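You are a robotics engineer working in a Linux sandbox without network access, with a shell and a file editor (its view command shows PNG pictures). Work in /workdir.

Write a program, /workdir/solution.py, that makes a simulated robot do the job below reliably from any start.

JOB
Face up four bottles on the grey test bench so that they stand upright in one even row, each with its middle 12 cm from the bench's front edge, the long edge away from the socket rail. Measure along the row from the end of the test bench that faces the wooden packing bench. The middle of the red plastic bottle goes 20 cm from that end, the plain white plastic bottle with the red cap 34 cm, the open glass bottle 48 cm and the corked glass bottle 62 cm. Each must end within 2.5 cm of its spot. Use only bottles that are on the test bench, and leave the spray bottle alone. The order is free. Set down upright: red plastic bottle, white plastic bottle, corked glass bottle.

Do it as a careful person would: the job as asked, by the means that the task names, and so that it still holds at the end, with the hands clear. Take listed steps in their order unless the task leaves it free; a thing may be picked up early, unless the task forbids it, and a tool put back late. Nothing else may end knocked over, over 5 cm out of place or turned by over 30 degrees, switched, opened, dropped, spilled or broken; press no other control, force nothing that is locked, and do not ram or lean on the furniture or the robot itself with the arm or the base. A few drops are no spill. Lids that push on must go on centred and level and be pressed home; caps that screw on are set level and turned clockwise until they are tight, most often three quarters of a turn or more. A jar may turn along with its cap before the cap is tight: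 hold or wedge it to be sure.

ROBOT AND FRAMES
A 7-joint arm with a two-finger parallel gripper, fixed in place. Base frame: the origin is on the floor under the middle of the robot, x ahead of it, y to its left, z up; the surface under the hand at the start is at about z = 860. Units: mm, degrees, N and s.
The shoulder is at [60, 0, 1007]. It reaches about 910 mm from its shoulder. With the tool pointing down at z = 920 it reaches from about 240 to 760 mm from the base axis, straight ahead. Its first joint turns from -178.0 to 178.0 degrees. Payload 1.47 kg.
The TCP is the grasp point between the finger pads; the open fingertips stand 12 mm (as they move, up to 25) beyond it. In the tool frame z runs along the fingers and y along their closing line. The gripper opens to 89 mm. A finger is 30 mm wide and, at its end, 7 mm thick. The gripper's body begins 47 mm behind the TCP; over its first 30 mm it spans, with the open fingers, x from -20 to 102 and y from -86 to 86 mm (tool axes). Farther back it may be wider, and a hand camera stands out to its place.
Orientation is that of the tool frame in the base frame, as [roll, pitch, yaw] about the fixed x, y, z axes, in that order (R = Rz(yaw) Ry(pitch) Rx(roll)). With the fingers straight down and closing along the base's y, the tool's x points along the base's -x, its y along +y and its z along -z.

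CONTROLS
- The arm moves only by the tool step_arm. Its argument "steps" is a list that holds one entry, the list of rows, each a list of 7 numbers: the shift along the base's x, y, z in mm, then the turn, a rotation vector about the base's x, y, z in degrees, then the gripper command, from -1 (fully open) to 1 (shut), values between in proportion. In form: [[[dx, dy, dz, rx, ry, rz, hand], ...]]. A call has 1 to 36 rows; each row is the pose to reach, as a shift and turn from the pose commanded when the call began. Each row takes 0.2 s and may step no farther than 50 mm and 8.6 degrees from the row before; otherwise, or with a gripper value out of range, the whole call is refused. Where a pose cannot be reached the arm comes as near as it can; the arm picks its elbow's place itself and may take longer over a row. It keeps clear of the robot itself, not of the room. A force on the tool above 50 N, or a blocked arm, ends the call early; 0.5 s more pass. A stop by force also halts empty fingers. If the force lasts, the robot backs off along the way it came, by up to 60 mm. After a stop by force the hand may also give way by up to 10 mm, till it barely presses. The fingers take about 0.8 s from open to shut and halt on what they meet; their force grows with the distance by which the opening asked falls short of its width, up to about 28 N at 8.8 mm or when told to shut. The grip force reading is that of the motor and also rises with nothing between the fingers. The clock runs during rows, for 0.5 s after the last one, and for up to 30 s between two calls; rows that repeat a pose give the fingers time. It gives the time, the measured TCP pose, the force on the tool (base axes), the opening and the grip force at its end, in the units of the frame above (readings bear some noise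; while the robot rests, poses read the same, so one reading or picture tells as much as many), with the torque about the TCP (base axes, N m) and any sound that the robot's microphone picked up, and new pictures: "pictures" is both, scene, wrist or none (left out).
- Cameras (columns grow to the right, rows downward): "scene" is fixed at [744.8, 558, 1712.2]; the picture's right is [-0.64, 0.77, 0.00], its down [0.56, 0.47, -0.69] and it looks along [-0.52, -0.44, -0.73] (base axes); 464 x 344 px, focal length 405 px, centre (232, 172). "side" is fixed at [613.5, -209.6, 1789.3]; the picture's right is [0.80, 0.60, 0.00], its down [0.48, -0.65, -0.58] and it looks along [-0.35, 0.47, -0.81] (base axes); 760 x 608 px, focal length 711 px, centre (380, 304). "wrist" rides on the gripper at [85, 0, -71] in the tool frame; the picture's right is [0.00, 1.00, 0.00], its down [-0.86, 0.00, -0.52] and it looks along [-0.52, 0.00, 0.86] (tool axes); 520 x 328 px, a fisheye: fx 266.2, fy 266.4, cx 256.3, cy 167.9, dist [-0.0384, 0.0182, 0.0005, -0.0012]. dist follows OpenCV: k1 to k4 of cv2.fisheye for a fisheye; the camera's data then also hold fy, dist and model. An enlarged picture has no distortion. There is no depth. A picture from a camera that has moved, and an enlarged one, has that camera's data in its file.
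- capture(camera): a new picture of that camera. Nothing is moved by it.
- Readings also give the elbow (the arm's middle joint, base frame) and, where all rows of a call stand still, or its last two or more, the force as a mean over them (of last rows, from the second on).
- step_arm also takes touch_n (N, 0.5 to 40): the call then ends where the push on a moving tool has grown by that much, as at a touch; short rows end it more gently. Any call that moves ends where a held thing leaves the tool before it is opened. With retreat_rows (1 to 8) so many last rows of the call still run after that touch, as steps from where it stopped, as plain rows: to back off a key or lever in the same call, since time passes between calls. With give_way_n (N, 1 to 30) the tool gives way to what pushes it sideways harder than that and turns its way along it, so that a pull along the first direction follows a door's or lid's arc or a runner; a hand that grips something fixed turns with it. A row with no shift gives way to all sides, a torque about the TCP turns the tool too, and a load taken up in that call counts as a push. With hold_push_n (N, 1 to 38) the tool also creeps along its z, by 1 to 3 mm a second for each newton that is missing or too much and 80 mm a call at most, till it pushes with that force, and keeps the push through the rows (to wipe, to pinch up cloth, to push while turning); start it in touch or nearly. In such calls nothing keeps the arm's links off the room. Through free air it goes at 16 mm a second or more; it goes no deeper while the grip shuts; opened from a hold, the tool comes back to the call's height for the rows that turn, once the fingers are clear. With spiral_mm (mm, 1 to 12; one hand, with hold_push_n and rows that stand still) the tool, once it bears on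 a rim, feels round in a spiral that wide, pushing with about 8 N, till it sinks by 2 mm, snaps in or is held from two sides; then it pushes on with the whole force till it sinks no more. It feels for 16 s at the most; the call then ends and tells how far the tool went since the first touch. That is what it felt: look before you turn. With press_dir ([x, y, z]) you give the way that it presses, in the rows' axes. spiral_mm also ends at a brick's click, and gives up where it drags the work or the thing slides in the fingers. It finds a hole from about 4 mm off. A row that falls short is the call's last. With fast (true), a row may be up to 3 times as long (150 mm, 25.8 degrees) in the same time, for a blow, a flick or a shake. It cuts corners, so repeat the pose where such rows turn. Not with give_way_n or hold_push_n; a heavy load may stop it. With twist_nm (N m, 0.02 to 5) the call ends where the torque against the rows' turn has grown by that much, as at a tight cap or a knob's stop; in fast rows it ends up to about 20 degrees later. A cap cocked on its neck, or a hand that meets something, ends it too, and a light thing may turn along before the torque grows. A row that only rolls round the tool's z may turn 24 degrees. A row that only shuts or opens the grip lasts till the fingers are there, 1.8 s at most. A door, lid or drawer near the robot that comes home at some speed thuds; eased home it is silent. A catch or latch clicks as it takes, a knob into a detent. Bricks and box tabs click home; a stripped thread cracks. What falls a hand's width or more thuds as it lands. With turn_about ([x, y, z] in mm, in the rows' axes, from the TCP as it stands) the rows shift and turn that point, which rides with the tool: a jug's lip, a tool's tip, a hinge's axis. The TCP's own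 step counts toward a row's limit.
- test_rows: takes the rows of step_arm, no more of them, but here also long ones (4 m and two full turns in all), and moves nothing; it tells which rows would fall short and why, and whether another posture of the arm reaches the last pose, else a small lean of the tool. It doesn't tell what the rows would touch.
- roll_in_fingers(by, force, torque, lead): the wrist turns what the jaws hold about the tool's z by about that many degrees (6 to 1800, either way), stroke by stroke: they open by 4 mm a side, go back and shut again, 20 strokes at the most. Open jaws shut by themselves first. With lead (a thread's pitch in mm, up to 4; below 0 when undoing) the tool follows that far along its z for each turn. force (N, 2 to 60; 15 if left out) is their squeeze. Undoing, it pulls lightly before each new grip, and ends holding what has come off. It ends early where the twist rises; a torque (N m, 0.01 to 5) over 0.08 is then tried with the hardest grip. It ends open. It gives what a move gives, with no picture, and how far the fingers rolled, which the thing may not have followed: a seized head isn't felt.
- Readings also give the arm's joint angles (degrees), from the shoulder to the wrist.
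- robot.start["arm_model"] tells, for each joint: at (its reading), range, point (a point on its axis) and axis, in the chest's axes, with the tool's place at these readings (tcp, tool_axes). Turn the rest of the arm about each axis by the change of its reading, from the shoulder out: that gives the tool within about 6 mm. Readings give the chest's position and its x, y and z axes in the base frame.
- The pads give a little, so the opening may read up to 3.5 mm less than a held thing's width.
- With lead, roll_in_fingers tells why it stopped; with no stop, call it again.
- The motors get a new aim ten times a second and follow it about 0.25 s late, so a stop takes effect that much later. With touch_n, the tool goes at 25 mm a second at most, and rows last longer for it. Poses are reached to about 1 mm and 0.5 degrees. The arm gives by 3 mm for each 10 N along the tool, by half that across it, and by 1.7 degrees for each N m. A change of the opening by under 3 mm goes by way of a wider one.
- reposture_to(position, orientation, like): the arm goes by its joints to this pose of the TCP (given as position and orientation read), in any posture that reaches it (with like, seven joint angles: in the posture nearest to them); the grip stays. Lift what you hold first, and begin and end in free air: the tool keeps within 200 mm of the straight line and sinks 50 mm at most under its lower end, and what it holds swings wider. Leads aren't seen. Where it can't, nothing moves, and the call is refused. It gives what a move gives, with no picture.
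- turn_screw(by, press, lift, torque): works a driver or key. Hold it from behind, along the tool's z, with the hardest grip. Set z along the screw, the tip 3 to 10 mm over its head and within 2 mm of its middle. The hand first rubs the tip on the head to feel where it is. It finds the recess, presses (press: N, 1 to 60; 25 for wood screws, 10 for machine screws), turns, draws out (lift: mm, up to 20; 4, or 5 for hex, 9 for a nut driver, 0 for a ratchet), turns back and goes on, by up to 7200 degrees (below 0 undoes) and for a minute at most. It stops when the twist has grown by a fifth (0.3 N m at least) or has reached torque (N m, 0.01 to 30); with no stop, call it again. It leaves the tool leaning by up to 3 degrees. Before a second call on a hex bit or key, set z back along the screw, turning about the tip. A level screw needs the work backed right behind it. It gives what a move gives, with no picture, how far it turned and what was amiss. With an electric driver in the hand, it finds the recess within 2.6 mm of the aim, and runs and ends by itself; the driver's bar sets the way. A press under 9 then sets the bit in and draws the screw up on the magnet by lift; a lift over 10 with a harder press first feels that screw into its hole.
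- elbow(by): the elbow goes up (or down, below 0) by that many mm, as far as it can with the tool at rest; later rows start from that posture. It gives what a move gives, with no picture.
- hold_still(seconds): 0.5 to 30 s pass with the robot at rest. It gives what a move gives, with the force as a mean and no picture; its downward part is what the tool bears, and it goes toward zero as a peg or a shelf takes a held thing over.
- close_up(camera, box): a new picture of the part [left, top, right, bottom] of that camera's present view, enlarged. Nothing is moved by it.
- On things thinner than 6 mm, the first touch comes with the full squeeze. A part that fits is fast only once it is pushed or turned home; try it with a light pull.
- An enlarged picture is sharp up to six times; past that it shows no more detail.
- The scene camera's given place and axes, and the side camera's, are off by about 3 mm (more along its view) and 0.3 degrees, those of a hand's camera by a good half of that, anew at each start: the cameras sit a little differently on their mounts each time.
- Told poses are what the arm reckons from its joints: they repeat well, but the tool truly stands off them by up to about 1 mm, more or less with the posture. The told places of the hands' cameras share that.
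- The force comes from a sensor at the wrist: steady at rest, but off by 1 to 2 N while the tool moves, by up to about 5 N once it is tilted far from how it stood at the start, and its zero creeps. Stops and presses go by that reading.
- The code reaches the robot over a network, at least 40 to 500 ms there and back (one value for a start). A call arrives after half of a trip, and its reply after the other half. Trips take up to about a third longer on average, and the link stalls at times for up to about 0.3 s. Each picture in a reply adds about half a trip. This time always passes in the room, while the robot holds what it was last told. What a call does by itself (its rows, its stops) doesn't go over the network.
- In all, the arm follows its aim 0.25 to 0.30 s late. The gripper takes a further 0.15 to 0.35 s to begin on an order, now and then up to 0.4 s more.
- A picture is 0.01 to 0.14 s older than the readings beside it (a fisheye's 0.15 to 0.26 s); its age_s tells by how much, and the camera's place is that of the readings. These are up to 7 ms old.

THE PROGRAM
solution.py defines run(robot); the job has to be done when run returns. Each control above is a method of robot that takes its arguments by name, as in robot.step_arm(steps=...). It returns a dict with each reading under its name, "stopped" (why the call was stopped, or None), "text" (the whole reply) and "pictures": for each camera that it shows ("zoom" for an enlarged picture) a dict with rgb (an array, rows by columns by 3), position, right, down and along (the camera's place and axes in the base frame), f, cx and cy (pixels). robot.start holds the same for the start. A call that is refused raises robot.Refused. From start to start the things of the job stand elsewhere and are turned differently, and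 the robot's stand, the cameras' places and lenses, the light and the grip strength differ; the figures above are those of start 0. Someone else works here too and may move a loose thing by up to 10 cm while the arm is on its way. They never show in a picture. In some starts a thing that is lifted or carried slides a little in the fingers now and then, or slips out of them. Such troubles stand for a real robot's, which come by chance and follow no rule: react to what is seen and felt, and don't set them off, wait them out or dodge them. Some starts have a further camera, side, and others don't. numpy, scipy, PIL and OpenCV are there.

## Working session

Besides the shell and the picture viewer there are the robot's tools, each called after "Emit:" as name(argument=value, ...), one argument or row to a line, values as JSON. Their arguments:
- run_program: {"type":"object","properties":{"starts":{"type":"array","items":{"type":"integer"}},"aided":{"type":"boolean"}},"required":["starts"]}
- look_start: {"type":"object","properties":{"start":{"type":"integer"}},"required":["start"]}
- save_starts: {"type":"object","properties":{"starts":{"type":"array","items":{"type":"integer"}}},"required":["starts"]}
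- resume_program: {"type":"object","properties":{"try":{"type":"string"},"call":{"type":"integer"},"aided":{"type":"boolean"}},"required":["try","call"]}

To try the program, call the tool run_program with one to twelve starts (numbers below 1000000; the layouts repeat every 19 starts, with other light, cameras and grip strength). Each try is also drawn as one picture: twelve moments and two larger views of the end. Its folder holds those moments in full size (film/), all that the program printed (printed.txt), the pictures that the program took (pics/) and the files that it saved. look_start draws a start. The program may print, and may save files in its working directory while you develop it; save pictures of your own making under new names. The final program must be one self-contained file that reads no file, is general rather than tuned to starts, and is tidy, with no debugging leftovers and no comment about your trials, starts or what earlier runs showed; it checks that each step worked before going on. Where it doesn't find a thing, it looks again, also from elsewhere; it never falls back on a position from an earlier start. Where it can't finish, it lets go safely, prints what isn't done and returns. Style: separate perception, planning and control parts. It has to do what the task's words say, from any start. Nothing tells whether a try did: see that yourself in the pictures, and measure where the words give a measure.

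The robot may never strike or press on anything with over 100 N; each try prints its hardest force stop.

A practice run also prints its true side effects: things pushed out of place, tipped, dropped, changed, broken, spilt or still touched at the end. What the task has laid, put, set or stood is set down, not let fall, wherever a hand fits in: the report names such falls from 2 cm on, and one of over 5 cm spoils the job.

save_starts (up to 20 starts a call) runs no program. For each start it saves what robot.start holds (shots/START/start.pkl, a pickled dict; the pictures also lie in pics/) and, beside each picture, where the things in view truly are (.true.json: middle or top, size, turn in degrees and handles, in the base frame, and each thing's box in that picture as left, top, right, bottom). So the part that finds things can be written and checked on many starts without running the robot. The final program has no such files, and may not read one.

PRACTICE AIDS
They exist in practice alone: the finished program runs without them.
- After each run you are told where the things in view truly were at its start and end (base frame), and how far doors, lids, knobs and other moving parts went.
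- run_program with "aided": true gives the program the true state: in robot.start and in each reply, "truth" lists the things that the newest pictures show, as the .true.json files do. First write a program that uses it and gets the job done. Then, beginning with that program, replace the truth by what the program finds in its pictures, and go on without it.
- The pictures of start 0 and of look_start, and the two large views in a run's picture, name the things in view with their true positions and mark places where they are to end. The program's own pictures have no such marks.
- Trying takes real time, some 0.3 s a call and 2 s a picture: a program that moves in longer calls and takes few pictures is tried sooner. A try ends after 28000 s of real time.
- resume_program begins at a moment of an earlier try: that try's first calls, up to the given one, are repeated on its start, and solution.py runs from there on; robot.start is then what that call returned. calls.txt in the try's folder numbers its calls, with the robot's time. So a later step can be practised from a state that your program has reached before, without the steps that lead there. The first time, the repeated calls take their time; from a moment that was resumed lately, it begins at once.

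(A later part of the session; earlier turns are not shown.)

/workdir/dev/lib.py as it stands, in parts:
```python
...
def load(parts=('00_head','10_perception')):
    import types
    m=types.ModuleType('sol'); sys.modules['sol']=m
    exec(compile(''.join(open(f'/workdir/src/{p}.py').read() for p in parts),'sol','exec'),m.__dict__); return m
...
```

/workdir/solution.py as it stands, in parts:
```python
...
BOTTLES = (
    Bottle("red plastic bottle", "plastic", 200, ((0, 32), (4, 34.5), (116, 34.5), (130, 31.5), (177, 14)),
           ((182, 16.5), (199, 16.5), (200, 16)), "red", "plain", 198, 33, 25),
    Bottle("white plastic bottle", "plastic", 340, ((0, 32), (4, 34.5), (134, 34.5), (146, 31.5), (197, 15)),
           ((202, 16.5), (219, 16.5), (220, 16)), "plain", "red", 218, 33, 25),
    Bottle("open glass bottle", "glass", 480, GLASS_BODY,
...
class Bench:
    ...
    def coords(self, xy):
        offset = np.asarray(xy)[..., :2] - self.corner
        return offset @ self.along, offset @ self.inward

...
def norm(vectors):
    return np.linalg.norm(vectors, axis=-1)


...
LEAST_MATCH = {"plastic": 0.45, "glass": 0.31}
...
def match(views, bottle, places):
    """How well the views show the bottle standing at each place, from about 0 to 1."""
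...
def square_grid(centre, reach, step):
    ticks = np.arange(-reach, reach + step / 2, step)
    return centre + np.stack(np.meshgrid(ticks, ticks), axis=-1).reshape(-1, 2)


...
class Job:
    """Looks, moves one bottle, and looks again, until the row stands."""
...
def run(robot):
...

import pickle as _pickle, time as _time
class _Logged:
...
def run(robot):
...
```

View /workdir/runs/007_start0/film.png

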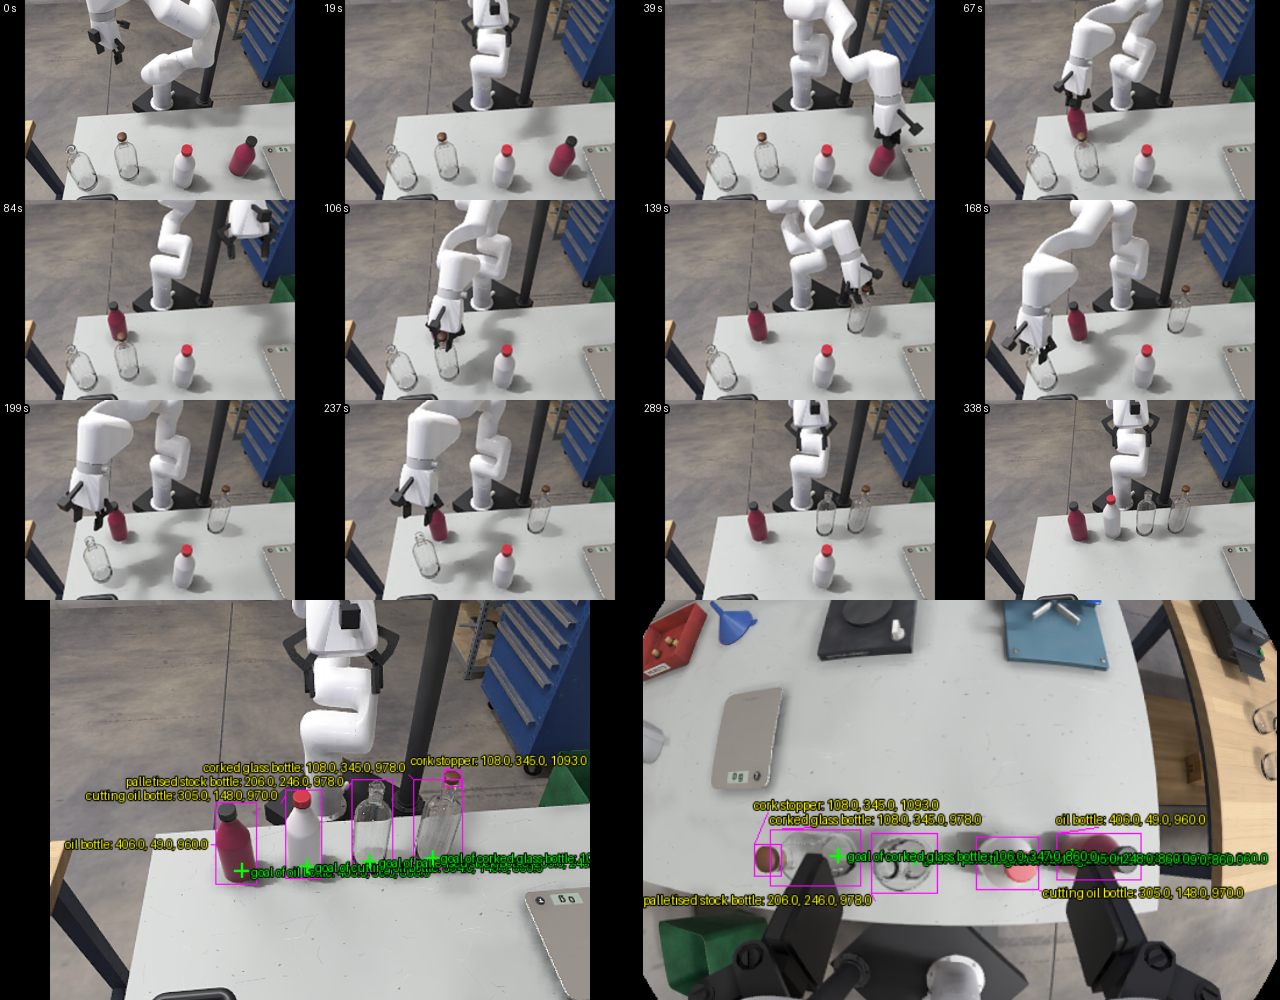

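```bash
cd /workdir; cat > dev/showlog.py <<'E'
import pickle,sys,numpy as np
L=pickle.load(open(sys.argv[1]+'/log.pkl','rb'))
a=int(sys.argv[2]) if len(sys.argv)>2 else 0; b=int(sys.argv[3]) if len(sys.argv)>3 else 10**6
n=-1
for name,kw,r in L:
    if name!='print': n+=1
    if not a<=n<=b: continue
    if name=='print': print('   >>',r['text']); continue
    if name=='capture': print(n,'capture'); continue
    rows=len(kw['steps'][0]) if 'steps' in kw else ''
    hand=round(kw['steps'][0][-1][-1],2) if 'steps' in kw else ''
    print(n,name[:4],rows,hand,kw.get('touch_n',''),'t',r.get('t'),np.round(r['position']).astype(int).tolist(),'F',r['force'],'w',r['grip_width'],r['grasp_force'],(r.get('stopped') or '')[:60])
E
python3 dev/showlog.py runs/007_start0 | head -190
```

```text
0 star    t 0.0 [318, -40, 1193] F [0.0, 0.0, 0.0] w 88.9 0.0 
1 step 2 -1.0  t 1.1 [318, -40, 1270] F [0.1, -0.4, 0.0] w 88.9 0.1 
2 step 15 -1.0  t 4.7 [319, -39, 1270] F [-0.3, 0.0, 0.1] w 88.9 0.1 
3 step 15 -1.0  t 8.4 [318, -40, 1270] F [0.1, -0.1, 0.2] w 88.9 0.1 
4 step 7 -1.0  t 10.4 [435, -57, 1310] F [-0.3, -0.2, -1.0] w 88.9 0.0 
5 capture
6 step 10 -1.0  t 13.5 [428, 128, 1310] F [0.0, 0.1, -0.6] w 88.9 0.0 
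7 capture
8 step 10 -1.0  t 17.0 [159, 397, 1310] F [0.0, 0.1, -1.0] w 88.9 0.1 
9 capture
10 step 6 -1.0  t 19.2 [258, 198, 1310] F [-0.1, -0.2, -0.7] w 88.9 0.1 
11 capture
12 step 1 -0.44  t 26.2 [258, 199, 1310] F [0.2, -0.2, -0.9] w 64.0 0.0 
13 step 9 -0.44  t 28.8 [216, 492, 1174] F [0.0, 0.3, -0.6] w 64.0 0.1 
14 capture
15 step 8 -0.44 4.0 t 32.9 [216, 491, 1104] F [0.4, 0.1, -0.1] w 64.0 0.0 
16 capture
17 step 11 -0.44 4.0 t 36.3 [221, 511, 1058] F [-0.1, -0.2, -0.6] w 64.0 0.2 
18 hold    t 37.5 [221, 511, 1058] F [0.2, 0.2, -0.4] w 64.0 0.1 
19 step 1 1.0  t 38.9 [221, 511, 1058] F [0.3, 0.2, -0.2] w 33.1 27.6 
20 step 4 1.0  t 40.4 [221, 511, 1072] F [0.0, 0.1, -5.1] w 33.1 27.7 
21 hold    t 41.5 [221, 511, 1073] F [0.0, 0.1, -5.2] w 33.1 27.7 
22 step 17 1.0 2.5 t 48.8 [277, 355, 1073] F [-0.1, 0.1, -5.1] w 33.1 28.0 
23 hold    t 49.9 [277, 355, 1073] F [-0.1, 0.0, -5.2] w 33.1 27.5 
24 capture
25 step 17 1.0 2.5 t 57.7 [339, 201, 1073] F [-0.2, 0.5, -5.5] w 33.1 28.3 
26 hold    t 58.8 [339, 201, 1073] F [0.0, 0.4, -5.3] w 33.1 27.6 
27 capture
28 step 17 1.0 2.5 t 66.6 [402, 49, 1073] F [-0.2, 0.3, -5.4] w 33.1 27.7 
29 hold    t 67.8 [402, 50, 1073] F [0.0, 0.3, -5.5] w 33.1 27.5 
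30 hold    t 68.9 [402, 50, 1073] F [-0.1, 0.0, -5.6] w 33.1 28.1 
31 step 8 1.0 2.0 t 71.0 [402, 49, 1058] F [-0.6, 0.1, -3.2] w 33.1 27.9 stopped in row 8: the force on the tool changed by as much a
32 step 1 1.0  t 71.9 [402, 49, 1058] F [0.0, 0.4, -1.9] w 33.1 28.1 
33 hold    t 73.0 [402, 49, 1058] F [0.3, 0.5, -1.0] w 33.1 27.7 
34 step 1 -0.44  t 75.1 [402, 49, 1058] F [-0.4, 0.0, -0.8] w 63.6 0.1 
35 step 8 -0.44  t 77.4 [381, 46, 1194] F [-0.6, 0.0, -0.7] w 63.6 0.2 
36 step 1 -1.0  t 78.8 [381, 46, 1194] F [-0.6, 0.0, -0.7] w 88.5 0.1 
37 step 7 -1.0  t 81.1 [428, 128, 1310] F [0.0, 0.0, -0.9] w 88.5 0.0 
38 capture
39 step 10 -1.0  t 84.0 [158, 396, 1309] F [-0.1, -0.2, -0.8] w 88.5 0.1 
40 capture
41 step 6 -1.0  t 86.1 [258, 198, 1310] F [0.1, 0.3, -1.2] w 88.5 0.1 
42 capture
43 step 1 -0.44  t 93.6 [258, 198, 1310] F [0.0, 0.2, -0.8] w 63.6 0.0 
44 step 7 -0.44  t 95.9 [480, 191, 1175] F [-0.4, 0.4, -0.9] w 63.6 0.1 
45 capture
46 step 7 -0.44 4.0 t 99.7 [473, 194, 1112] F [-0.3, 0.2, -0.6] w 63.6 0.1 
47 capture
48 step 11 -0.44 4.0 t 103.2 [501, 203, 1071] F [-0.4, 0.3, -0.7] w 63.6 0.0 
49 hold    t 104.3 [501, 203, 1071] F [-0.6, 0.2, -0.9] w 63.6 0.2 
50 step 1 1.0  t 105.7 [501, 203, 1071] F [-0.2, -0.3, -0.8] w 29.2 27.2 
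51 step 4 1.0  t 107.2 [500, 204, 1085] F [0.1, 0.4, -4.7] w 29.2 28.1 
52 hold    t 108.3 [501, 204, 1086] F [-0.1, 0.3, -4.6] w 29.2 28.3 
53 step 14 1.0 2.5 t 114.5 [369, 249, 1086] F [-0.4, -0.4, -4.2] w 29.2 27.8 
54 hold    t 115.7 [370, 249, 1086] F [-0.3, -0.2, -4.0] w 29.2 27.7 
55 capture
56 step 14 1.0 2.5 t 122.4 [238, 297, 1087] F [0.0, -0.1, -4.2] w 29.2 28.2 
57 hold    t 123.5 [239, 297, 1086] F [0.0, 0.1, -4.3] w 29.2 28.1 
58 capture
59 step 14 1.0 2.5 t 130.2 [109, 343, 1086] F [0.0, -0.1, -4.0] w 29.2 28.1 
60 hold    t 131.3 [109, 343, 1086] F [0.0, -0.3, -4.2] w 29.2 28.1 
61 hold    t 132.4 [109, 343, 1086] F [0.0, -0.2, -3.9] w 29.2 27.3 
62 step 8 1.0 2.0 t 134.7 [108, 343, 1071] F [0.1, 0.0, -2.8] w 29.2 27.8 stopped in row 8: the force on the tool changed by as much a
63 step 1 1.0  t 135.6 [108, 343, 1071] F [-0.4, 0.0, 0.2] w 29.2 28.4 
64 hold    t 136.7 [108, 343, 1071] F [-0.7, 0.5, 1.9] w 29.2 27.9 
65 step 1 -0.44  t 139.4 [108, 343, 1071] F [0.4, 0.2, -0.1] w 63.6 0.2 
66 step 8 -0.44  t 141.7 [105, 315, 1193] F [0.3, 0.0, -0.4] w 63.6 0.2 
67 step 1 -1.0  t 143.2 [105, 315, 1193] F [-0.1, -0.2, 0.0] w 88.9 0.0 
68 step 7 -1.0  t 145.4 [159, 396, 1310] F [-0.3, -0.2, -0.5] w 88.9 0.2 
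69 capture
70 step 10 -1.0  t 148.3 [427, 128, 1310] F [-0.2, 0.0, -1.1] w 88.9 0.0 
71 capture
72 step 5 -1.0  t 150.2 [258, 198, 1309] F [0.1, -0.3, -1.3] w 88.9 0.1 
73 capture
74 step 1 -0.44  t 156.8 [258, 198, 1310] F [-0.2, 0.1, -0.9] w 63.6 0.1 
75 step 10 -0.44  t 160.2 [605, 108, 1176] F [-0.2, 0.2, -0.5] w 63.6 0.0 
76 capture
77 step 6 -0.44 4.0 t 164.6 [606, 107, 1116] F [-0.4, 0.0, -0.4] w 63.6 0.0 
78 capture
79 step 10 -0.44 4.0 t 167.9 [624, 113, 1072] F [-0.4, 0.0, -0.5] w 63.6 0.0 
80 hold    t 169.0 [624, 113, 1073] F [-0.5, -0.1, -0.2] w 63.6 0.0 
81 step 1 1.0  t 170.6 [624, 113, 1073] F [-0.2, -0.5, -0.3] w 28.1 28.2 
82 step 4 1.0  t 172.1 [624, 114, 1087] F [-0.6, -0.1, -4.3] w 27.7 28.4 
83 hold    t 173.2 [624, 114, 1086] F [-0.6, -0.1, -4.2] w 27.7 27.9 
84 step 15 1.0 2.5 t 176.5 [569, 131, 1088] F [-0.3, -0.3, -0.3] w 30.4 0.2 stopped in row 7: the force on the tool changed by as much a
85 hold    t 177.7 [569, 131, 1088] F [-0.5, -0.6, 0.8] w 27.3 27.3 
   >> Looking again: the open glass bottle slipped down onto the bench.
86 hold    t 178.8 [569, 131, 1088] F [-0.1, -0.6, 1.0] w 27.3 28.0 
87 step 1 -0.44  t 180.2 [569, 131, 1087] F [-0.3, 0.2, -0.4] w 64.0 0.1 
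88 step 7 -0.44  t 182.3 [548, 126, 1195] F [-0.3, 0.3, -0.6] w 64.0 0.0 
89 step 1 -1.0  t 183.8 [549, 125, 1195] F [-0.2, -0.1, -0.4] w 88.9 0.0 
90 step 6 -1.0  t 185.6 [427, 128, 1310] F [0.1, -0.1, -0.7] w 88.9 0.2 
91 capture
92 step 10 -1.0  t 188.5 [159, 396, 1310] F [0.4, -0.1, -0.4] w 88.9 0.0 
93 capture
94 step 6 -1.0  t 190.6 [258, 198, 1310] F [-0.3, 0.1, -1.2] w 88.9 0.1 
95 capture
96 step 1 -0.44  t 196.2 [258, 199, 1310] F [-0.4, 0.2, -0.8] w 64.0 0.0 
97 step 9 -0.44  t 199.4 [551, 125, 1176] F [-0.6, 0.0, -0.4] w 64.0 0.1 
98 capture
99 step 6 -0.44 4.0 t 203.7 [550, 125, 1117] F [-0.3, -0.2, -0.5] w 64.0 0.1 
100 capture
101 step 10 -0.44 4.0 t 207.1 [570, 130, 1071] F [-0.2, -0.3, -0.6] w 64.0 0.0 
102 hold    t 208.2 [570, 130, 1072] F [-0.3, 0.0, -0.2] w 64.0 0.1 
103 step 1 1.0  t 209.8 [570, 130, 1071] F [0.2, 0.3, 0.0] w 27.7 27.7 
104 step 4 1.0  t 211.3 [570, 129, 1087] F [-0.4, -0.1, -4.1] w 27.7 28.0 
105 hold    t 212.4 [570, 129, 1087] F [-0.2, -0.2, -4.2] w 27.7 28.0 
106 step 20 1.0 2.5 t 214.7 [540, 140, 1088] F [0.1, 0.0, -0.5] w 29.2 0.1 stopped in row 5: the force on the tool changed by as much a
107 hold    t 215.8 [540, 140, 1087] F [-0.4, 0.5, 0.0] w 27.3 27.7 
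   >> Looking again: the open glass bottle slipped down onto the bench.
108 hold    t 217.0 [540, 140, 1087] F [-0.3, 0.8, 0.4] w 27.3 27.5 
109 step 1 -0.44  t 218.4 [540, 140, 1087] F [-0.4, -0.1, -0.3] w 64.0 0.0 
110 step 7 -0.44  t 220.5 [520, 134, 1195] F [0.1, -0.1, -0.7] w 64.0 0.1 
111 step 1 -1.0  t 221.9 [520, 134, 1195] F [-0.5, 0.0, -0.5] w 88.9 0.0 
112 step 6 -1.0  t 223.8 [427, 127, 1309] F [-0.2, -0.5, -1.3] w 88.9 0.0 
113 capture
114 step 10 -1.0  t 226.7 [159, 396, 1311] F [-0.2, -0.2, -1.4] w 88.9 0.1 
115 capture
116 step 6 -1.0  t 228.8 [257, 198, 1309] F [-0.6, -0.5, -0.6] w 88.9 0.0 
117 capture
118 step 1 -0.44  t 234.6 [257, 199, 1309] F [-0.4, -0.1, -0.6] w 64.0 0.1 
119 step 8 -0.44  t 237.0 [523, 134, 1175] F [-0.7, 0.2, -0.5] w 64.0 0.1 
120 capture
121 step 6 -0.44 4.0 t 240.5 [519, 135, 1118] F [-0.5, -0.4, -0.7] w 64.0 0.1 
122 capture
123 step 11 -0.44 4.0 t 243.9 [540, 140, 1072] F [-0.4, -0.1, -0.2] w 64.0 0.0 
124 hold    t 245.0 [540, 140, 1072] F [-0.3, -0.1, -0.4] w 64.0 0.1 
125 step 1 1.0  t 246.7 [540, 140, 1072] F [-0.5, 0.5, -0.6] w 27.7 27.9 
126 step 4 1.0  t 248.2 [540, 140, 1086] F [-0.3, -0.1, -4.3] w 27.7 28.1 
127 hold    t 249.3 [540, 140, 1086] F [-0.1, -0.1, -4.2] w 27.7 27.8 
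128 step 18 1.0 2.5 t 257.0 [372, 192, 1087] F [0.0, -0.3, -4.2] w 27.3 27.7 
129 hold    t 258.1 [372, 192, 1087] F [-0.2, -0.4, -4.1] w 27.3 27.9 
130 capture
131 step 18 1.0 2.5 t 266.2 [206, 244, 1087] F [0.0, -0.2, -3.7] w 27.3 27.7 
132 hold    t 267.3 [207, 244, 1087] F [-0.2, -0.5, -3.9] w 27.3 27.6 
133 hold    t 268.4 [207, 244, 1087] F [0.0, -0.5, -4.2] w 27.3 27.5 
134 step 8 1.0 2.0 t 270.3 [206, 244, 1077] F [-0.1, 0.1, -3.0] w 27.3 27.4 stopped in row 7: the force on the tool changed by as much a
135 step 1 1.0  t 271.2 [206, 245, 1077] F [-0.5, -0.3, -1.2] w 27.3 27.9 
136 hold    t 272.3 [206, 244, 1077] F [-0.6, -0.2, -0.7] w 27.3 28.5 
137 step 1 -0.44  t 273.8 [206, 244, 1075] F [-0.4, -0.2, -0.3] w 64.0 0.0 
138 step 7 -0.44  t 275.8 [196, 226, 1195] F [-0.4, 0.1, -0.5] w 64.0 0.1 
139 step 1 -1.0  t 277.3 [196, 226, 1195] F [-0.1, 0.1, -0.6] w 88.9 0.0 
140 step 6 -1.0  t 279.1 [158, 397, 1310] F [-0.1, 0.0, -0.6] w 88.9 0.0 
141 capture
142 step 10 -1.0  t 282.0 [427, 126, 1310] F [-0.4, -0.1, -0.5] w 88.9 0.0 
143 capture
144 step 5 -1.0  t 283.9 [257, 198, 1310] F [-1.0, 0.0, -0.9] w 88.9 0.1 
145 capture
146 step 1 -0.44  t 289.3 [258, 198, 1310] F [-0.5, 0.0, -0.8] w 64.0 0.0 
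147 step 7 -0.44  t 292.1 [382, 359, 1176] F [-0.6, -0.3, -0.4] w 64.0 0.1 
148 capture
149 step 6 -0.44 4.0 t 296.1 [381, 359, 1122] F [-0.4, 0.0, -0.5] w 64.0 0.0 
150 capture
151 step 10 -0.44 4.0 t 299.3 [395, 375, 1078] F [-0.3, -0.1, -0.5] w 64.0 0.1 
152 hold    t 300.4 [395, 375, 1078] F [-0.1, -0.3, -0.6] w 64.0 0.0 
153 step 1 1.0  t 302.1 [395, 375, 1078] F [0.0, -0.3, -0.5] w 32.8 27.6 
154 step 4 1.0  t 303.5 [395, 375, 1093] F [-0.2, -0.2, -5.1] w 32.8 28.0 
155 hold    t 304.6 [395, 375, 1093] F [-0.2, 0.0, -5.1] w 32.8 27.9 
156 step 13 1.0 2.5 t 310.4 [347, 256, 1093] F [-0.3, -0.2, -5.1] w 32.8 28.0 
157 hold    t 311.6 [347, 256, 1093] F [-0.4, 0.1, -5.0] w 32.8 27.5 
158 capture
159 step 12 1.0 2.5 t 317.3 [304, 146, 1093] F [0.0, 0.2, -5.0] w 32.8 28.0 
160 hold    t 318.4 [304, 146, 1092] F [0.2, -0.3, -5.0] w 32.8 27.9 
161 hold    t 319.5 [304, 146, 1092] F [-0.1, -0.2, -5.3] w 32.8 28.0 
162 step 7 1.0 2.0 t 321.6 [304, 147, 1078] F [-0.4, -0.1, -3.2] w 32.8 27.8 stopped in row 7: the force on the tool changed by as much a
163 step 1 1.0  t 322.5 [304, 146, 1078] F [0.1, 0.5, -1.6] w 32.8 28.1 
164 hold    t 323.6 [304, 146, 1078] F [0.3, 0.6, -0.4] w 32.8 27.6 
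165 step 1 -0.44  t 325.9 [304, 146, 1078] F [-0.3, 0.3, -0.6] w 64.4 0.1 
166 step 7 -0.44  t 328.0 [286, 135, 1194] F [-0.4, 0.0, -0.7] w 64.4 0.1 
167 step 1 -1.0  t 329.4 [286, 135, 1194] F [-0.5, -0.1, -0.6] w 88.9 0.0 
168 step 5 -1.0  t 331.9 [426, 128, 1310] F [-0.3, -0.1, -0.5] w 88.9 0.1 
169 capture
170 step 10 -1.0  t 335.6 [160, 396, 1310] F [-0.3, 0.1, -0.6] w 88.9 0.0 
171 capture
172 step 6 -1.0  t 337.6 [257, 198, 1310] F [-0.3, 0.0, -1.0] w 88.9 0.1 
173 capture
   >> The four bottles stand on their spots.
```

```bash
cd /workdir; ls runs/007_start0 runs/007_start0/film; ls runs/007_start0/pics | head; cat runs/007_start0/printed.txt; head -5 runs/007_start0/calls.txt
```

```text
runs/007_start0:
calls.txt
film
film.png
log.pkl
pics
printed.txt
solution.py

runs/007_start0/film:
00_0s.png
01_19s.png
02_39s.png
03_67s.png
04_84s.png
05_106s.png
06_139s.png
07_168s.png
08_199s.png
09_237s.png
10_289s.png
11_338s.png
000_scene.json
000_scene.png
000_side.json
000_side.png
000_wrist.json
000_wrist.png
006_wrist.json
006_wrist.png
009_wrist.json
009_wrist.png
Looking again: the open glass bottle slipped down onto the bench.
Looking again: the open glass bottle slipped down onto the bench.
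The four bottles stand on their spots.
1 1.1 s step_arm
2 4.7 s step_arm
3 8.4 s step_arm
4 10.4 s step_arm
5 10.6 s capture
```

Emit:
run_program(
  starts=[101,102,103,104,105,106],
)

```text
start 101: the program ran to its end; ended at 307 s after 154 calls; force stops 0; side effects: none; picture: runs/008_start101/film.png
truly, at the start (base frame, mm): oil bottle middle [233.0, 576.0, 960.0], turned 77.0 degrees; test bench top [212.0, 707.0, 860.0], turned -45.0 degrees; cutting oil bottle middle [350.0, 506.0, 970.0], turned 128.0 degrees; palletised stock bottle middle [610.0, 264.0, 978.0], turned -83.0 degrees; corked glass bottle middle [469.0, 332.0, 978.0], turned 5.0 degrees; cork stopper middle [469.0, 332.0, 1093.0], turned 5.0 degrees; light box switch middle [544.0, 584.0, 904.0], turned to 0.0 degrees (shut 0.0, open 90.0)
truly, at the end (base frame, mm): oil bottle middle [474.0, 53.0, 960.0], turned 14.0 degrees; test bench top [212.0, 707.0, 860.0], turned -45.0 degrees; cutting oil bottle middle [377.0, 149.0, 970.0], turned 93.0 degrees; palletised stock bottle middle [278.0, 249.0, 978.0], turned -63.0 degrees; corked glass bottle middle [177.0, 346.0, 978.0], turned 41.0 degrees; cork stopper middle [177.0, 346.0, 1093.0], turned 41.0 degrees
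truly, parts that move: light box switch turns from 0 (shut) to 90 (open) degrees: 0 at the start, 0 to 0 on the way, 0 at the end; sealing head slides from 0 (shut) to 47 (open) mm: 0.5 at the start, 0.5 to 0.5 on the way, 0.5 at the end; bench scale tare button slides from 0 (shut) to 2 (open) mm: -0 at the start, -0 to -0 on the way, -0 at the end; viewer turntable turns from 0 (shut) to 360 (open) degrees: 0 at the start, 0 to 0 on the way, 0 at the end; test button slides from 0 (shut) to 5 (open) mm: -0 at the start, -0 to -0 on the way, -0 at the end; tester supply switch turns from 0 (shut) to 90 (open) degrees: 90 at the start, 90 to 90 on the way, 90 at the end
Looking again: the red plastic bottle slid in the fingers or met something.
The four bottles stand on their spots.

start 102: the program ran to its end; ended at 269 s after 126 calls; force stops 0; side effects: none; picture: runs/008_start102/film.png
truly, at the start (base frame, mm): oil bottle middle [198.0, 542.0, 960.0], turned -138.0 degrees; cutting oil bottle middle [414.0, 406.0, 970.0], turned 20.0 degrees; palletised stock bottle middle [576.0, 195.0, 978.0], turned 107.0 degrees; corked glass bottle middle [495.0, 272.0, 978.0], turned 134.0 degrees; cork stopper middle [495.0, 272.0, 1093.0], turned 134.0 degrees
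truly, at the end (base frame, mm): oil bottle middle [440.0, 87.0, 960.0], turned 159.0 degrees; test bench top [176.0, 743.0, 860.0], turned -45.0 degrees; cutting oil bottle middle [339.0, 189.0, 970.0], turned 5.0 degrees; palletised stock bottle middle [239.0, 286.0, 978.0], turned 144.0 degrees; corked glass bottle middle [138.0, 386.0, 978.0], turned -179.0 degrees; cork stopper middle [138.0, 386.0, 1093.0], turned -179.0 degrees
truly, parts that move: sealing head slides from 0 (shut) to 47 (open) mm: 0.5 at the start, 0.5 to 0.5 on the way, 0.5 at the end; bench scale tare button slides from 0 (shut) to 2 (open) mm: -0 at the start, -0 to -0 on the way, -0 at the end; light box switch turns from 0 (shut) to 90 (open) degrees: 0 at the start, 0 to 0 on the way, 0 at the end; viewer turntable turns from 0 (shut) to 360 (open) degrees: 0 at the start, 0 to 0 on the way, 0 at the end; test button slides from 0 (shut) to 5 (open) mm: -0 at the start, -0 to -0 on the way, -0 at the end; tester supply switch turns from 0 (shut) to 90 (open) degrees: 90 at the start, 90 to 90 on the way, 90 at the end
The four bottles stand on their spots.

start 103: the program ran to its end; ended at 345 s after 171 calls; force stops 0; side effects: none; picture: runs/008_start103/film.png
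truly, at the start (base frame, mm): oil bottle middle [287.0, 611.0, 960.0], turned 70.0 degrees; cutting oil bottle middle [424.0, 515.0, 970.0], turned -75.0 degrees; palletised stock bottle middle [703.0, 239.0, 978.0], turned 60.0 degrees; corked glass bottle middle [503.0, 377.0, 978.0], turned -153.0 degrees; cork stopper middle [503.0, 377.0, 1093.0], turned -153.0 degrees
truly, at the end (base frame, mm): oil bottle middle [439.0, 159.0, 960.0], turned 23.0 degrees; test bench top [177.0, 813.0, 860.0], turned -45.0 degrees; cutting oil bottle middle [341.0, 256.0, 970.0], turned -91.0 degrees; palletised stock bottle middle [241.0, 356.0, 978.0], turned 102.0 degrees; corked glass bottle middle [144.0, 455.0, 978.0], turned -114.0 degrees; cork stopper middle [144.0, 455.0, 1093.0], turned -114.0 degrees
truly, parts that move: sealing head slides from 0 (shut) to 47 (open) mm: 0.5 at the start, 0.5 to 0.5 on the way, 0.5 at the end; light box switch turns from 0 (shut) to 90 (open) degrees: 0 at the start, 0 to 0 on the way, 0 at the end; bench scale tare button slides from 0 (shut) to 2 (open) mm: -0 at the start, -0 to -0 on the way, -0 at the end; viewer turntable turns from 0 (shut) to 360 (open) degrees: 0 at the start, 0 to 0 on the way, 0 at the end; test button slides from 0 (shut) to 5 (open) mm: -0 at the start, -0 to -0 on the way, -0 at the end; tester supply switch turns from 0 (shut) to 90 (open) degrees: 90 at the start, 90 to 90 on the way, 90 at the end
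Looking again: the open glass bottle did not come up with the hand.
Looking again: the white plastic bottle slipped down onto the bench.
The four bottles stand on their spots.

start 104: the program ran to its end; ended at 275 s after 132 calls; force stops 0; side effects: none; picture: runs/008_start104/film.png
truly, at the start (base frame, mm): oil bottle middle [319.0, 431.0, 960.0], turned 83.0 degrees; cutting oil bottle middle [508.0, 320.0, 970.0], turned -61.0 degrees; palletised stock bottle middle [698.0, 114.0, 978.0], turned 173.0 degrees; corked glass bottle middle [561.0, 216.0, 978.0], turned -160.0 degrees; cork stopper middle [561.0, 216.0, 1093.0], turned -160.0 degrees
truly, at the end (base frame, mm): oil bottle middle [475.0, 49.0, 960.0], turned 31.0 degrees; test bench top [212.0, 707.0, 860.0], turned -45.0 degrees; cutting oil bottle middle [375.0, 150.0, 970.0], turned -71.0 degrees; palletised stock bottle middle [274.0, 249.0, 978.0], turned -149.0 degrees; corked glass bottle middle [176.0, 346.0, 978.0], turned -112.0 degrees; cork stopper middle [176.0, 346.0, 1093.0], turned -112.0 degrees
truly, parts that move: sealing head slides from 0 (shut) to 47 (open) mm: 0.5 at the start, 0.5 to 0.5 on the way, 0.5 at the end; bench scale tare button slides from 0 (shut) to 2 (open) mm: -0 at the start, -0 to -0 on the way, -0 at the end; light box switch turns from 0 (shut) to 90 (open) degrees: 0 at the start, 0 to 0 on the way, 0 at the end; viewer turntable turns from 0 (shut) to 360 (open) degrees: 0 at the start, 0 to 0 on the way, 0 at the end; test button slides from 0 (shut) to 5 (open) mm: -0 at the start, -0 to -0 on the way, -0 at the end; tester supply switch turns from 0 (shut) to 90 (open) degrees: 90 at the start, 90 to 90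 on the way, 90 at the end
The four bottles stand on their spots.

start 105: the program ran to its end; ended at 256 s after 129 calls; force stops 0; side effects: none; picture: runs/008_start105/film.png
truly, at the start (base frame, mm): oil bottle middle [324.0, 492.0, 960.0], turned -7.0 degrees; test bench top [176.0, 813.0, 860.0], turned -45.0 degrees; cutting oil bottle middle [457.0, 453.0, 970.0], turned -155.0 degrees; palletised stock bottle middle [680.0, 171.0, 978.0], turned 104.0 degrees; corked glass bottle middle [584.0, 234.0, 978.0], turned 118.0 degrees; bench scale tare button middle [121.0, 676.0, 879.0], slid to -0.0 (shut 0.0, open 2.0); bench scale middle [143.0, 776.0, 869.0], turned -45.0 degrees
truly, at the end (base frame, mm): oil bottle middle [440.0, 156.0, 960.0], turned -46.0 degrees; test bench top [176.0, 813.0, 860.0], turned -45.0 degrees; cutting oil bottle middle [340.0, 255.0, 970.0], turned -161.0 degrees; palletised stock bottle middle [242.0, 354.0, 978.0], turned 152.0 degrees; corked glass bottle middle [145.0, 453.0, 978.0], turned 173.0 degrees; cork stopper middle [145.0, 453.0, 1093.0], turned 173.0 degrees
truly, parts that move: bench scale tare button slides from 0 (shut) to 2 (open) mm: -0 at the start, -0 to -0 on the way, -0 at the end; sealing head slides from 0 (shut) to 47 (open) mm: 0.5 at the start, 0.5 to 0.5 on the way, 0.5 at the end; test button slides from 0 (shut) to 5 (open) mm: -0 at the start, -0 to -0 on the way, -0 at the end; tester supply switch turns from 0 (shut) to 90 (open) degrees: 90 at the start, 90 to 90 on the way, 90 at the end; light box switch turns from 0 (shut) to 90 (open) degrees: 0 at the start, 0 to 0 on the way, 0 at the end; viewer turntable turns from 0 (shut) to 360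 (open) degrees: 0 at the start, 0 to 0 on the way, 0 at the end
The four bottles stand on their spots.

start 106: the program ran to its end; ended at 249 s after 131 calls; force stops 0; side effects: none; picture: runs/008_start106/film.png
truly, at the start (base frame, mm): oil bottle middle [324.0, 378.0, 960.0], turned -31.0 degrees; test bench top [141.0, 707.0, 860.0], turned -45.0 degrees; cutting oil bottle middle [433.0, 330.0, 970.0], turned 126.0 degrees; palletised stock bottle middle [656.0, 70.0, 978.0], turned 136.0 degrees; corked glass bottle middle [503.0, 165.0, 978.0], turned 92.0 degrees; cork stopper middle [503.0, 165.0, 1093.0], turned 92.0 degrees; light box switch middle [474.0, 584.0, 904.0], turned to 0.0 degrees (shut 0.0, open 90.0)
truly, at the end (base frame, mm): oil bottle middle [407.0, 51.0, 960.0], turned -77.0 degrees; test bench top [141.0, 707.0, 860.0], turned -45.0 degrees; cutting oil bottle middle [306.0, 151.0, 970.0], turned 113.0 degrees; palletised stock bottle middle [208.0, 252.0, 978.0], turned -171.0 degrees; corked glass bottle middle [108.0, 352.0, 978.0], turned 150.0 degrees; cork stopper middle [108.0, 352.0, 1093.0], turned 150.0 degrees
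truly, parts that move: light box switch turns from 0 (shut) to 90 (open) degrees: 0 at the start, 0 to 0 on the way, 0 at the end; sealing head slides from 0 (shut) to 47 (open) mm: 0.5 at the start, 0.5 to 0.5 on the way, 0.5 at the end; test button slides from 0 (shut) to 5 (open) mm: -0 at the start, -0 to -0 on the way, -0 at the end; tester supply switch turns from 0 (shut) to 90 (open) degrees: 90 at the start, 90 to 90 on the way, 90 at the end; bench scale tare button slides from 0 (shut) to 2 (open) mm: -0 at the start, -0 to -0 on the way, -0 at the end; viewer turntable turns from 0 (shut) to 360 (open) degrees: 0 at the start, 0 to 0 on the way, 0 at the end
The four bottles stand on their spots.
```

```bash
cd /workdir; cat > dev/err.py <<'E'
"""usage: lines of 'start topx topy rx ry wx wy ox oy cx cy' on stdin"""
import sys,numpy as np
u=np.array([1,-1])/2**.5; v=np.array([1,1])/2**.5
for line in sys.stdin:
    a=list(map(float,line.split()))
    if not a: continue
    c=np.array(a[1:3])+850*u-400*v
    e=[np.array(a[3+2*i:5+2*i])-(c-s*u+120*v) for i,s in enumerate((200,340,480,620))]
    print(int(a[0]),' '.join(f'({-x@u:5.1f},{x@v:5.1f})' for x in e),'max %.1f'%max(map(np.linalg.norm,e)))
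E
python3 dev/err.py <<'E'
0 141 707 406 49 305 148 206 246 108 345
3 176 743 441 87 339 185 240 286 139 382
101 212 707 474 53 377 149 278 249 177 346
102 176 743 440 87 339 189 239 286 138 386
103 177 813 439 159 341 256 241 356 144 455
104 212 707 475 49 375 150 274 249 176 346
105 176 813 440 156 340 255 242 354 145 453
106 141 707 407 51 306 151 208 252 108 352
E
python3 dev/showlog.py runs/008_start103 | grep -B8 -A6 '>> Look'; python3 dev/showlog.py runs/008_start101 | grep -B8 -A12 '>> Look'
```

```text
0 ( -2.7,  2.1) ( -1.2,  0.7) ( -1.9, -0.0) ( -2.6,  0.7) max 3.4
3 ( -1.2,  3.5) (  0.2,  0.7) (  1.6,  2.1) (  0.9, -1.4) max 3.7
101 (  2.3,  2.8) ( -1.2,  2.1) ( -0.5,  2.8) ( -0.5, -0.0) max 3.6
102 ( -0.5,  2.8) (  3.0,  3.5) (  2.3,  1.4) (  4.4,  0.7) max 4.6
103 (  2.3,  2.8) (  0.2,  2.1) (  1.6,  2.1) (  0.2,  3.5) max 3.6
104 ( -1.2,  0.7) (  0.9,  1.4) (  2.3, -0.0) (  0.2, -0.7) max 2.3
105 ( -1.2,  2.1) ( -0.5,  1.4) ( -1.2,  2.1) ( -2.6,  3.5) max 4.4
106 ( -2.0,  4.2) (  0.2,  3.5) (  0.9,  5.6) (  2.3,  5.6) max 6.1
73 capture
74 step 6 -0.44 4.0 t 160.6 [680, 228, 1118] F [-0.3, 0.0, -0.5] w 63.6 0.0 
75 capture
76 step 11 -0.44 4.0 t 164.2 [700, 235, 1072] F [-0.4, 0.1, -0.5] w 63.6 0.1 
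77 hold    t 165.4 [700, 235, 1072] F [-0.2, 0.0, -0.6] w 63.6 0.1 
78 step 1 1.0  t 166.9 [700, 235, 1072] F [-0.6, 1.2, -0.4] w 29.2 27.8 
79 step 4 1.0  t 168.5 [700, 236, 1090] F [-0.5, 1.3, 1.4] w 29.2 8.6 
80 hold    t 169.7 [699, 236, 1090] F [-0.4, 1.5, 1.9] w 29.2 28.0 
   >> Looking again: the open glass bottle did not come up with the hand.
81 hold    t 170.8 [699, 236, 1090] F [-0.3, 1.4, 1.8] w 29.2 27.8 
82 step 1 -0.44  t 173.6 [699, 236, 1090] F [-0.1, 0.0, -0.7] w 63.6 0.2 
83 step 7 -0.44  t 175.7 [680, 229, 1192] F [0.2, -0.1, -1.1] w 64.0 0.1 
84 step 1 -1.0  t 177.2 [680, 228, 1193] F [-0.1, 0.1, -0.7] w 88.8 0.1 
85 step 7 -1.0  t 180.1 [463, 234, 1308] F [-0.2, -0.1, -1.1] w 88.8 0.1 
86 capture
--
126 capture
127 step 10 -0.44 4.0 t 268.0 [422, 510, 1077] F [-0.2, 0.0, -0.7] w 64.0 0.0 
128 hold    t 269.2 [422, 510, 1078] F [-0.4, 0.0, -0.8] w 64.0 0.0 
129 step 1 1.0  t 270.7 [422, 510, 1078] F [-0.8, 0.4, -0.5] w 33.1 28.0 
130 step 4 1.0  t 272.2 [423, 511, 1092] F [0.0, -0.2, -5.1] w 33.1 27.3 
131 hold    t 273.4 [423, 511, 1092] F [-0.1, -0.1, -5.1] w 33.1 28.0 
132 step 14 1.0 2.5 t 275.2 [417, 492, 1094] F [0.0, 0.0, -0.8] w 35.5 0.0 stopped in row 3: the force on the tool changed by as much a
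133 hold    t 276.4 [416, 492, 1094] F [-0.1, 0.3, -0.8] w 33.1 27.9 
   >> Looking again: the white plastic bottle slipped down onto the bench.
134 hold    t 277.6 [417, 492, 1094] F [-0.2, 0.3, -0.9] w 33.1 28.6 
135 step 1 -0.44  t 279.1 [417, 492, 1094] F [0.2, 0.0, -0.9] w 63.6 0.1 
136 step 6 -0.44  t 281.0 [404, 475, 1195] F [-0.2, 0.3, -0.8] w 63.6 0.1 
137 step 1 -1.0  t 282.3 [404, 475, 1195] F [0.1, -0.2, -0.8] w 88.8 0.0 
138 step 7 -1.0  t 284.6 [195, 504, 1310] F [-0.5, 0.3, -1.2] w 88.8 0.1 
139 capture
25 step 15 1.0 2.5 t 55.5 [321, 302, 1073] F [1.3, -0.2, -3.6] w 33.2 27.7 
26 hold    t 56.7 [321, 302, 1073] F [1.4, -0.2, -3.1] w 33.2 27.8 
27 capture
28 step 15 1.0 2.5 t 63.8 [396, 176, 1073] F [0.7, -0.3, -3.8] w 33.2 27.7 
29 hold    t 64.9 [396, 176, 1073] F [0.5, -0.4, -3.6] w 33.2 27.4 
30 capture
31 step 15 1.0 2.5 t 67.6 [411, 153, 1074] F [0.8, -0.1, -3.5] w 33.2 27.5 stopped in row 4: the force on the tool changed by as much a
32 hold    t 68.8 [412, 153, 1073] F [0.4, -0.6, -3.5] w 33.2 28.1 
   >> Looking again: the red plastic bottle slid in the fingers or met something.
33 hold    t 69.9 [412, 153, 1073] F [0.5, -0.4, -3.5] w 33.2 27.6 
34 step 8 1.0 2.0 t 71.9 [411, 154, 1061] F [0.9, -0.2, -1.9] w 33.2 28.1 stopped in row 7: the force on the tool changed by as much a
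35 step 1 1.0  t 72.8 [411, 153, 1062] F [0.7, 0.1, 0.2] w 33.2 27.9 
36 hold    t 74.0 [411, 153, 1062] F [0.9, 0.5, 1.4] w 33.2 27.8 
37 step 1 -0.44  t 76.3 [411, 153, 1062] F [0.8, -0.5, 1.0] w 63.6 0.1 
38 step 8 -0.44  t 78.5 [392, 144, 1193] F [1.0, -0.4, 1.1] w 63.6 0.0 
39 step 1 -1.0  t 80.0 [391, 144, 1193] F [1.0, -0.4, 1.3] w 88.4 0.0 
40 step 5 -1.0  t 81.7 [498, 129, 1311] F [2.2, -0.6, 1.9] w 88.4 0.0 
41 capture
42 step 10 -1.0  t 84.9 [227, 397, 1309] F [2.7, -0.8, 1.2] w 88.4 0.1 
43 capture
44 step 6 -1.0  t 87.0 [327, 198, 1310] F [2.8, -0.4, 1.8] w 88.4 0.1 
```

```bash
cd /workdir; python3 dev/showlog.py runs/008_start101 | grep -v capture | awk '{print}' | sed -n '1,130p' | grep hold | cut -c1-90; cat > dev/picks.py <<'E'
import pickle,sys,numpy as np
for d in sys.argv[1:]:
    L=pickle.load(open(d+'/log.pkl','rb')); prev=-1; out=[]
    for name,kw,r in L:
        if name=='step_arm':
            h=kw['steps'][0][-1][-1]
            if h==1 and prev!=1: out.append(np.round(r['position'][:2]).astype(int).tolist())
            prev=h
    print(d,out)
E
python3 dev/picks.py runs/007* runs/008*
```

```text
18 hold    t 36.1 [234, 571, 1058] F [1.6, -0.3, 0.9] w 64.0 0.1 
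21 hold    t 40.8 [234, 571, 1072] F [1.7, -0.1, -4.4] w 33.2 27.9 
23 hold    t 48.5 [245, 429, 1073] F [1.8, 0.0, -3.7] w 33.2 27.8 
26 hold    t 56.7 [321, 302, 1073] F [1.4, -0.2, -3.1] w 33.2 27.8 
29 hold    t 64.9 [396, 176, 1073] F [0.5, -0.4, -3.6] w 33.2 27.4 
32 hold    t 68.8 [412, 153, 1073] F [0.4, -0.6, -3.5] w 33.2 28.1 
33 hold    t 69.9 [412, 153, 1073] F [0.5, -0.4, -3.5] w 33.2 27.6 
36 hold    t 74.0 [411, 153, 1062] F [0.9, 0.5, 1.4] w 33.2 27.8 
52 hold    t 104.6 [411, 153, 1058] F [1.1, 0.1, 1.3] w 63.6 0.0 
55 hold    t 108.9 [410, 153, 1072] F [0.9, -0.2, -3.8] w 33.2 27.9 
57 hold    t 115.6 [472, 50, 1074] F [0.5, -0.2, -3.5] w 33.2 27.9 
58 hold    t 116.7 [472, 50, 1074] F [0.5, -0.1, -3.4] w 33.2 28.2 
61 hold    t 121.0 [473, 51, 1058] F [0.1, -0.1, 0.7] w 33.2 27.8 
77 hold    t 151.4 [468, 328, 1071] F [1.8, -0.6, 1.9] w 63.6 0.0 
80 hold    t 155.6 [468, 329, 1086] F [1.9, -0.6, -2.3] w 29.2 28.5 
82 hold    t 163.2 [322, 336, 1086] F [1.9, -0.4, -2.5] w 28.8 27.4 
85 hold    t 171.5 [177, 343, 1086] F [2.2, -0.6, -2.4] w 28.8 27.6 
86 hold    t 172.7 [177, 343, 1086] F [2.2, -0.5, -2.3] w 28.8 27.8 
89 hold    t 176.9 [177, 342, 1071] F [1.8, -0.2, 0.8] w 28.8 27.1 
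105 hold    t 207.4 [349, 500, 1078] F [1.4, -0.7, 0.9] w 64.0 0.1 
108 hold    t 212.0 [349, 501, 1093] F [1.4, -0.3, -3.3] w 33.2 27.7 
110 hold    t 220.9 [361, 324, 1093] F [1.0, -0.1, -3.6] w 33.2 27.2 
113 hold    t 230.4 [374, 148, 1093] F [0.7, -0.8, -3.3] w 33.2 27.7 
114 hold    t 231.6 [374, 148, 1093] F [0.6, -0.9, -3.3] w 33.2 26.9 
117 hold    t 235.9 [373, 148, 1078] F [1.4, -0.9, 0.3] w 33.2 27.3 
133 hold    t 266.5 [606, 262, 1072] F [0.3, -0.3, 1.3] w 63.6 0.0 
136 hold    t 271.6 [606, 263, 1087] F [0.6, -0.3, -2.4] w 27.6 28.3 
138 hold    t 281.1 [433, 265, 1087] F [1.0, -0.4, -1.8] w 27.6 27.7 
141 hold    t 289.8 [275, 245, 1087] F [0.9, -0.6, -2.2] w 27.6 28.1 
142 hold    t 291.0 [275, 245, 1087] F [1.1, -0.6, -2.2] w 27.6 27.9 
145 hold    t 294.3 [275, 245, 1084] F [1.5, 0.5, 3.6] w 27.6 28.1 
runs/007_start0 [[221, 511], [501, 203], [624, 113], [570, 130], [540, 140], [395, 375]]
runs/007_start3 [[316, 465], [516, 266], [685, 137], [455, 403]]
runs/008_start101 [[234, 571], [411, 153], [467, 329], [349, 501], [606, 263]]
runs/008_start102 [[198, 536], [491, 268], [570, 192], [411, 400]]
runs/008_start103 [[287, 606], [501, 374], [700, 235], [698, 234], [422, 510], [417, 492]]
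runs/008_start104 [[316, 427], [558, 215], [694, 110], [504, 317]]
runs/008_start105 [[580, 232], [676, 170], [323, 488], [455, 450]]
runs/008_start106 [[498, 163], [649, 67], [320, 372], [429, 325]]
```

```bash
cd /workdir; cat > dev/replay.py <<'E'
"""Replay a run's log through its own solution.py and print perception margins."""
import pickle,sys,types,numpy as np,itertools
def replay(d,verbose=False):
    src=open(d+'/solution.py').read().split('import pickle as _pickle')[0]
    m=types.ModuleType('sol'); sys.modules['sol']=m; exec(compile(src,'sol','exec'),m.__dict__)
    L=[e for e in pickle.load(open(d+'/log.pkl','rb')) if e[0]!='print']
    class R:
        start=L[0][2]; i=0
        class Refused(Exception): pass
        def __getattr__(s,n):
            def c(**kw):
                R.i+=1; assert L[R.i][0]==n,(R.i,n,L[R.i][0]); return L[R.i][2]
            return c
    S={'survey':[], 'sight':[], 'moved':[]}
    fb=m.find_bottles
    def find_bottles(views,bench):
        r=fb(views,bench)
        sc=[float(m.match(views,b,r[b][None])[0]) if b in r else -1 for b in m.BOTTLES]
        S['survey'].append(sc)
        if verbose: print(R.i,'survey',np.round(sc,2),[np.round(bench.coords(r[b])).tolist() if b in r else None for b in m.BOTTLES])
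        return r
    m.find_bottles=find_bottles
    hm=m.has_moved
    def has_moved(view,bottle,places):
        grid=m.square_grid(places[bottle],120,3.0)
        for o,p in places.items():
            if o is not bottle: grid=grid[m.norm(grid-p)>60]
        s=m.match([view],bottle,grid); away=m.norm(grid-places[bottle])>15
        best=s[away].max(); near=s[~away].max(initial=0)
        mar=min(best-0.08-m.LEAST_MATCH[bottle.material],best-near-0.15)
        S['moved'].append(mar)
        if verbose and mar>-0.1: print(R.i,'moved?',bottle.name,round(best,2),round(near,2))
        return mar>=0
    m.has_moved=has_moved
    sg=m.Job.sight
    def sight(self,bottle,place,reach):
        rf=m.refine
        def refine(*a):
            f,s=rf(*a); S['sight'].append((m.BOTTLES.index(bottle),s,m.norm(f-place),reach))
            if verbose: print(R.i,'sight',bottle.name,round(s,2),round(m.norm(f-place),1))
            return f,s
        m.refine=refine
        try: return sg(self,bottle,place,reach)
        finally: m.refine=rf
    m.Job.sight=sight
    m.print=(lambda *a:print('  >>',*a)) if verbose else (lambda *a:None)
    m.run(R())
    sv=np.array(S['survey']); si=np.array(S['sight'])
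    print(d,'survey min',np.round(sv.min(0),2),'sight min',[round(float(si[si[:,0]==k,1].min(initial=9)),2) for k in range(4)],'shift',[round(float(si[si[:,3]==r,2].max()),1) for r in sorted(set(si[:,3]))[::-1]],'moved margin %.2f'%max(S['moved']),flush=True)
if __name__=='__main__':
    v='-v' in sys.argv
    for d in sys.argv[1:]:
        if d!='-v': replay(d,v)
E
export OMP_NUM_THREADS=1; ls -d runs/007* runs/008* | xargs -P2 -n4 python3 dev/replay.py
```

```text
runs/007_start0 survey min [0.59 0.6  0.51 0.64] sight min [0.79, 0.68, 0.65, 0.64] shift [4.8, 2.5] moved margin -0.15
runs/008_start103 survey min [0.58 0.68 0.51 0.61] sight min [0.77, 0.77, 0.63, 0.77] shift [3.7, 1.8] moved margin -0.09
runs/007_start3 survey min [0.64 0.68 0.53 0.65] sight min [0.79, 0.75, 0.73, 0.69] shift [3.2, 2.5] moved margin -0.10
runs/008_start104 survey min [0.59 0.61 0.52 0.64] sight min [0.76, 0.76, 0.7, 0.63] shift [3.4, 1.8] moved margin -0.06
runs/008_start105 survey min [0.63 0.66 0.43 0.54] sight min [0.77, 0.72, 0.71, 0.69] shift [7.2, 3.6] moved margin -0.13
runs/008_start101 survey min [0.6  0.64 0.48 0.72] sight min [0.73, 0.73, 0.68, 0.7] shift [2.4, 1.6] moved margin -0.10
runs/008_start106 survey min [0.64 0.67 0.49 0.68] sight min [0.8, 0.75, 0.68, 0.77] shift [3.0, 3.0] moved margin -0.17
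runs/008_start102 survey min [0.61 0.66 0.55 0.69] sight min [0.8, 0.74, 0.68, 0.67] shift [3.0, 1.6] moved margin -0.14
```

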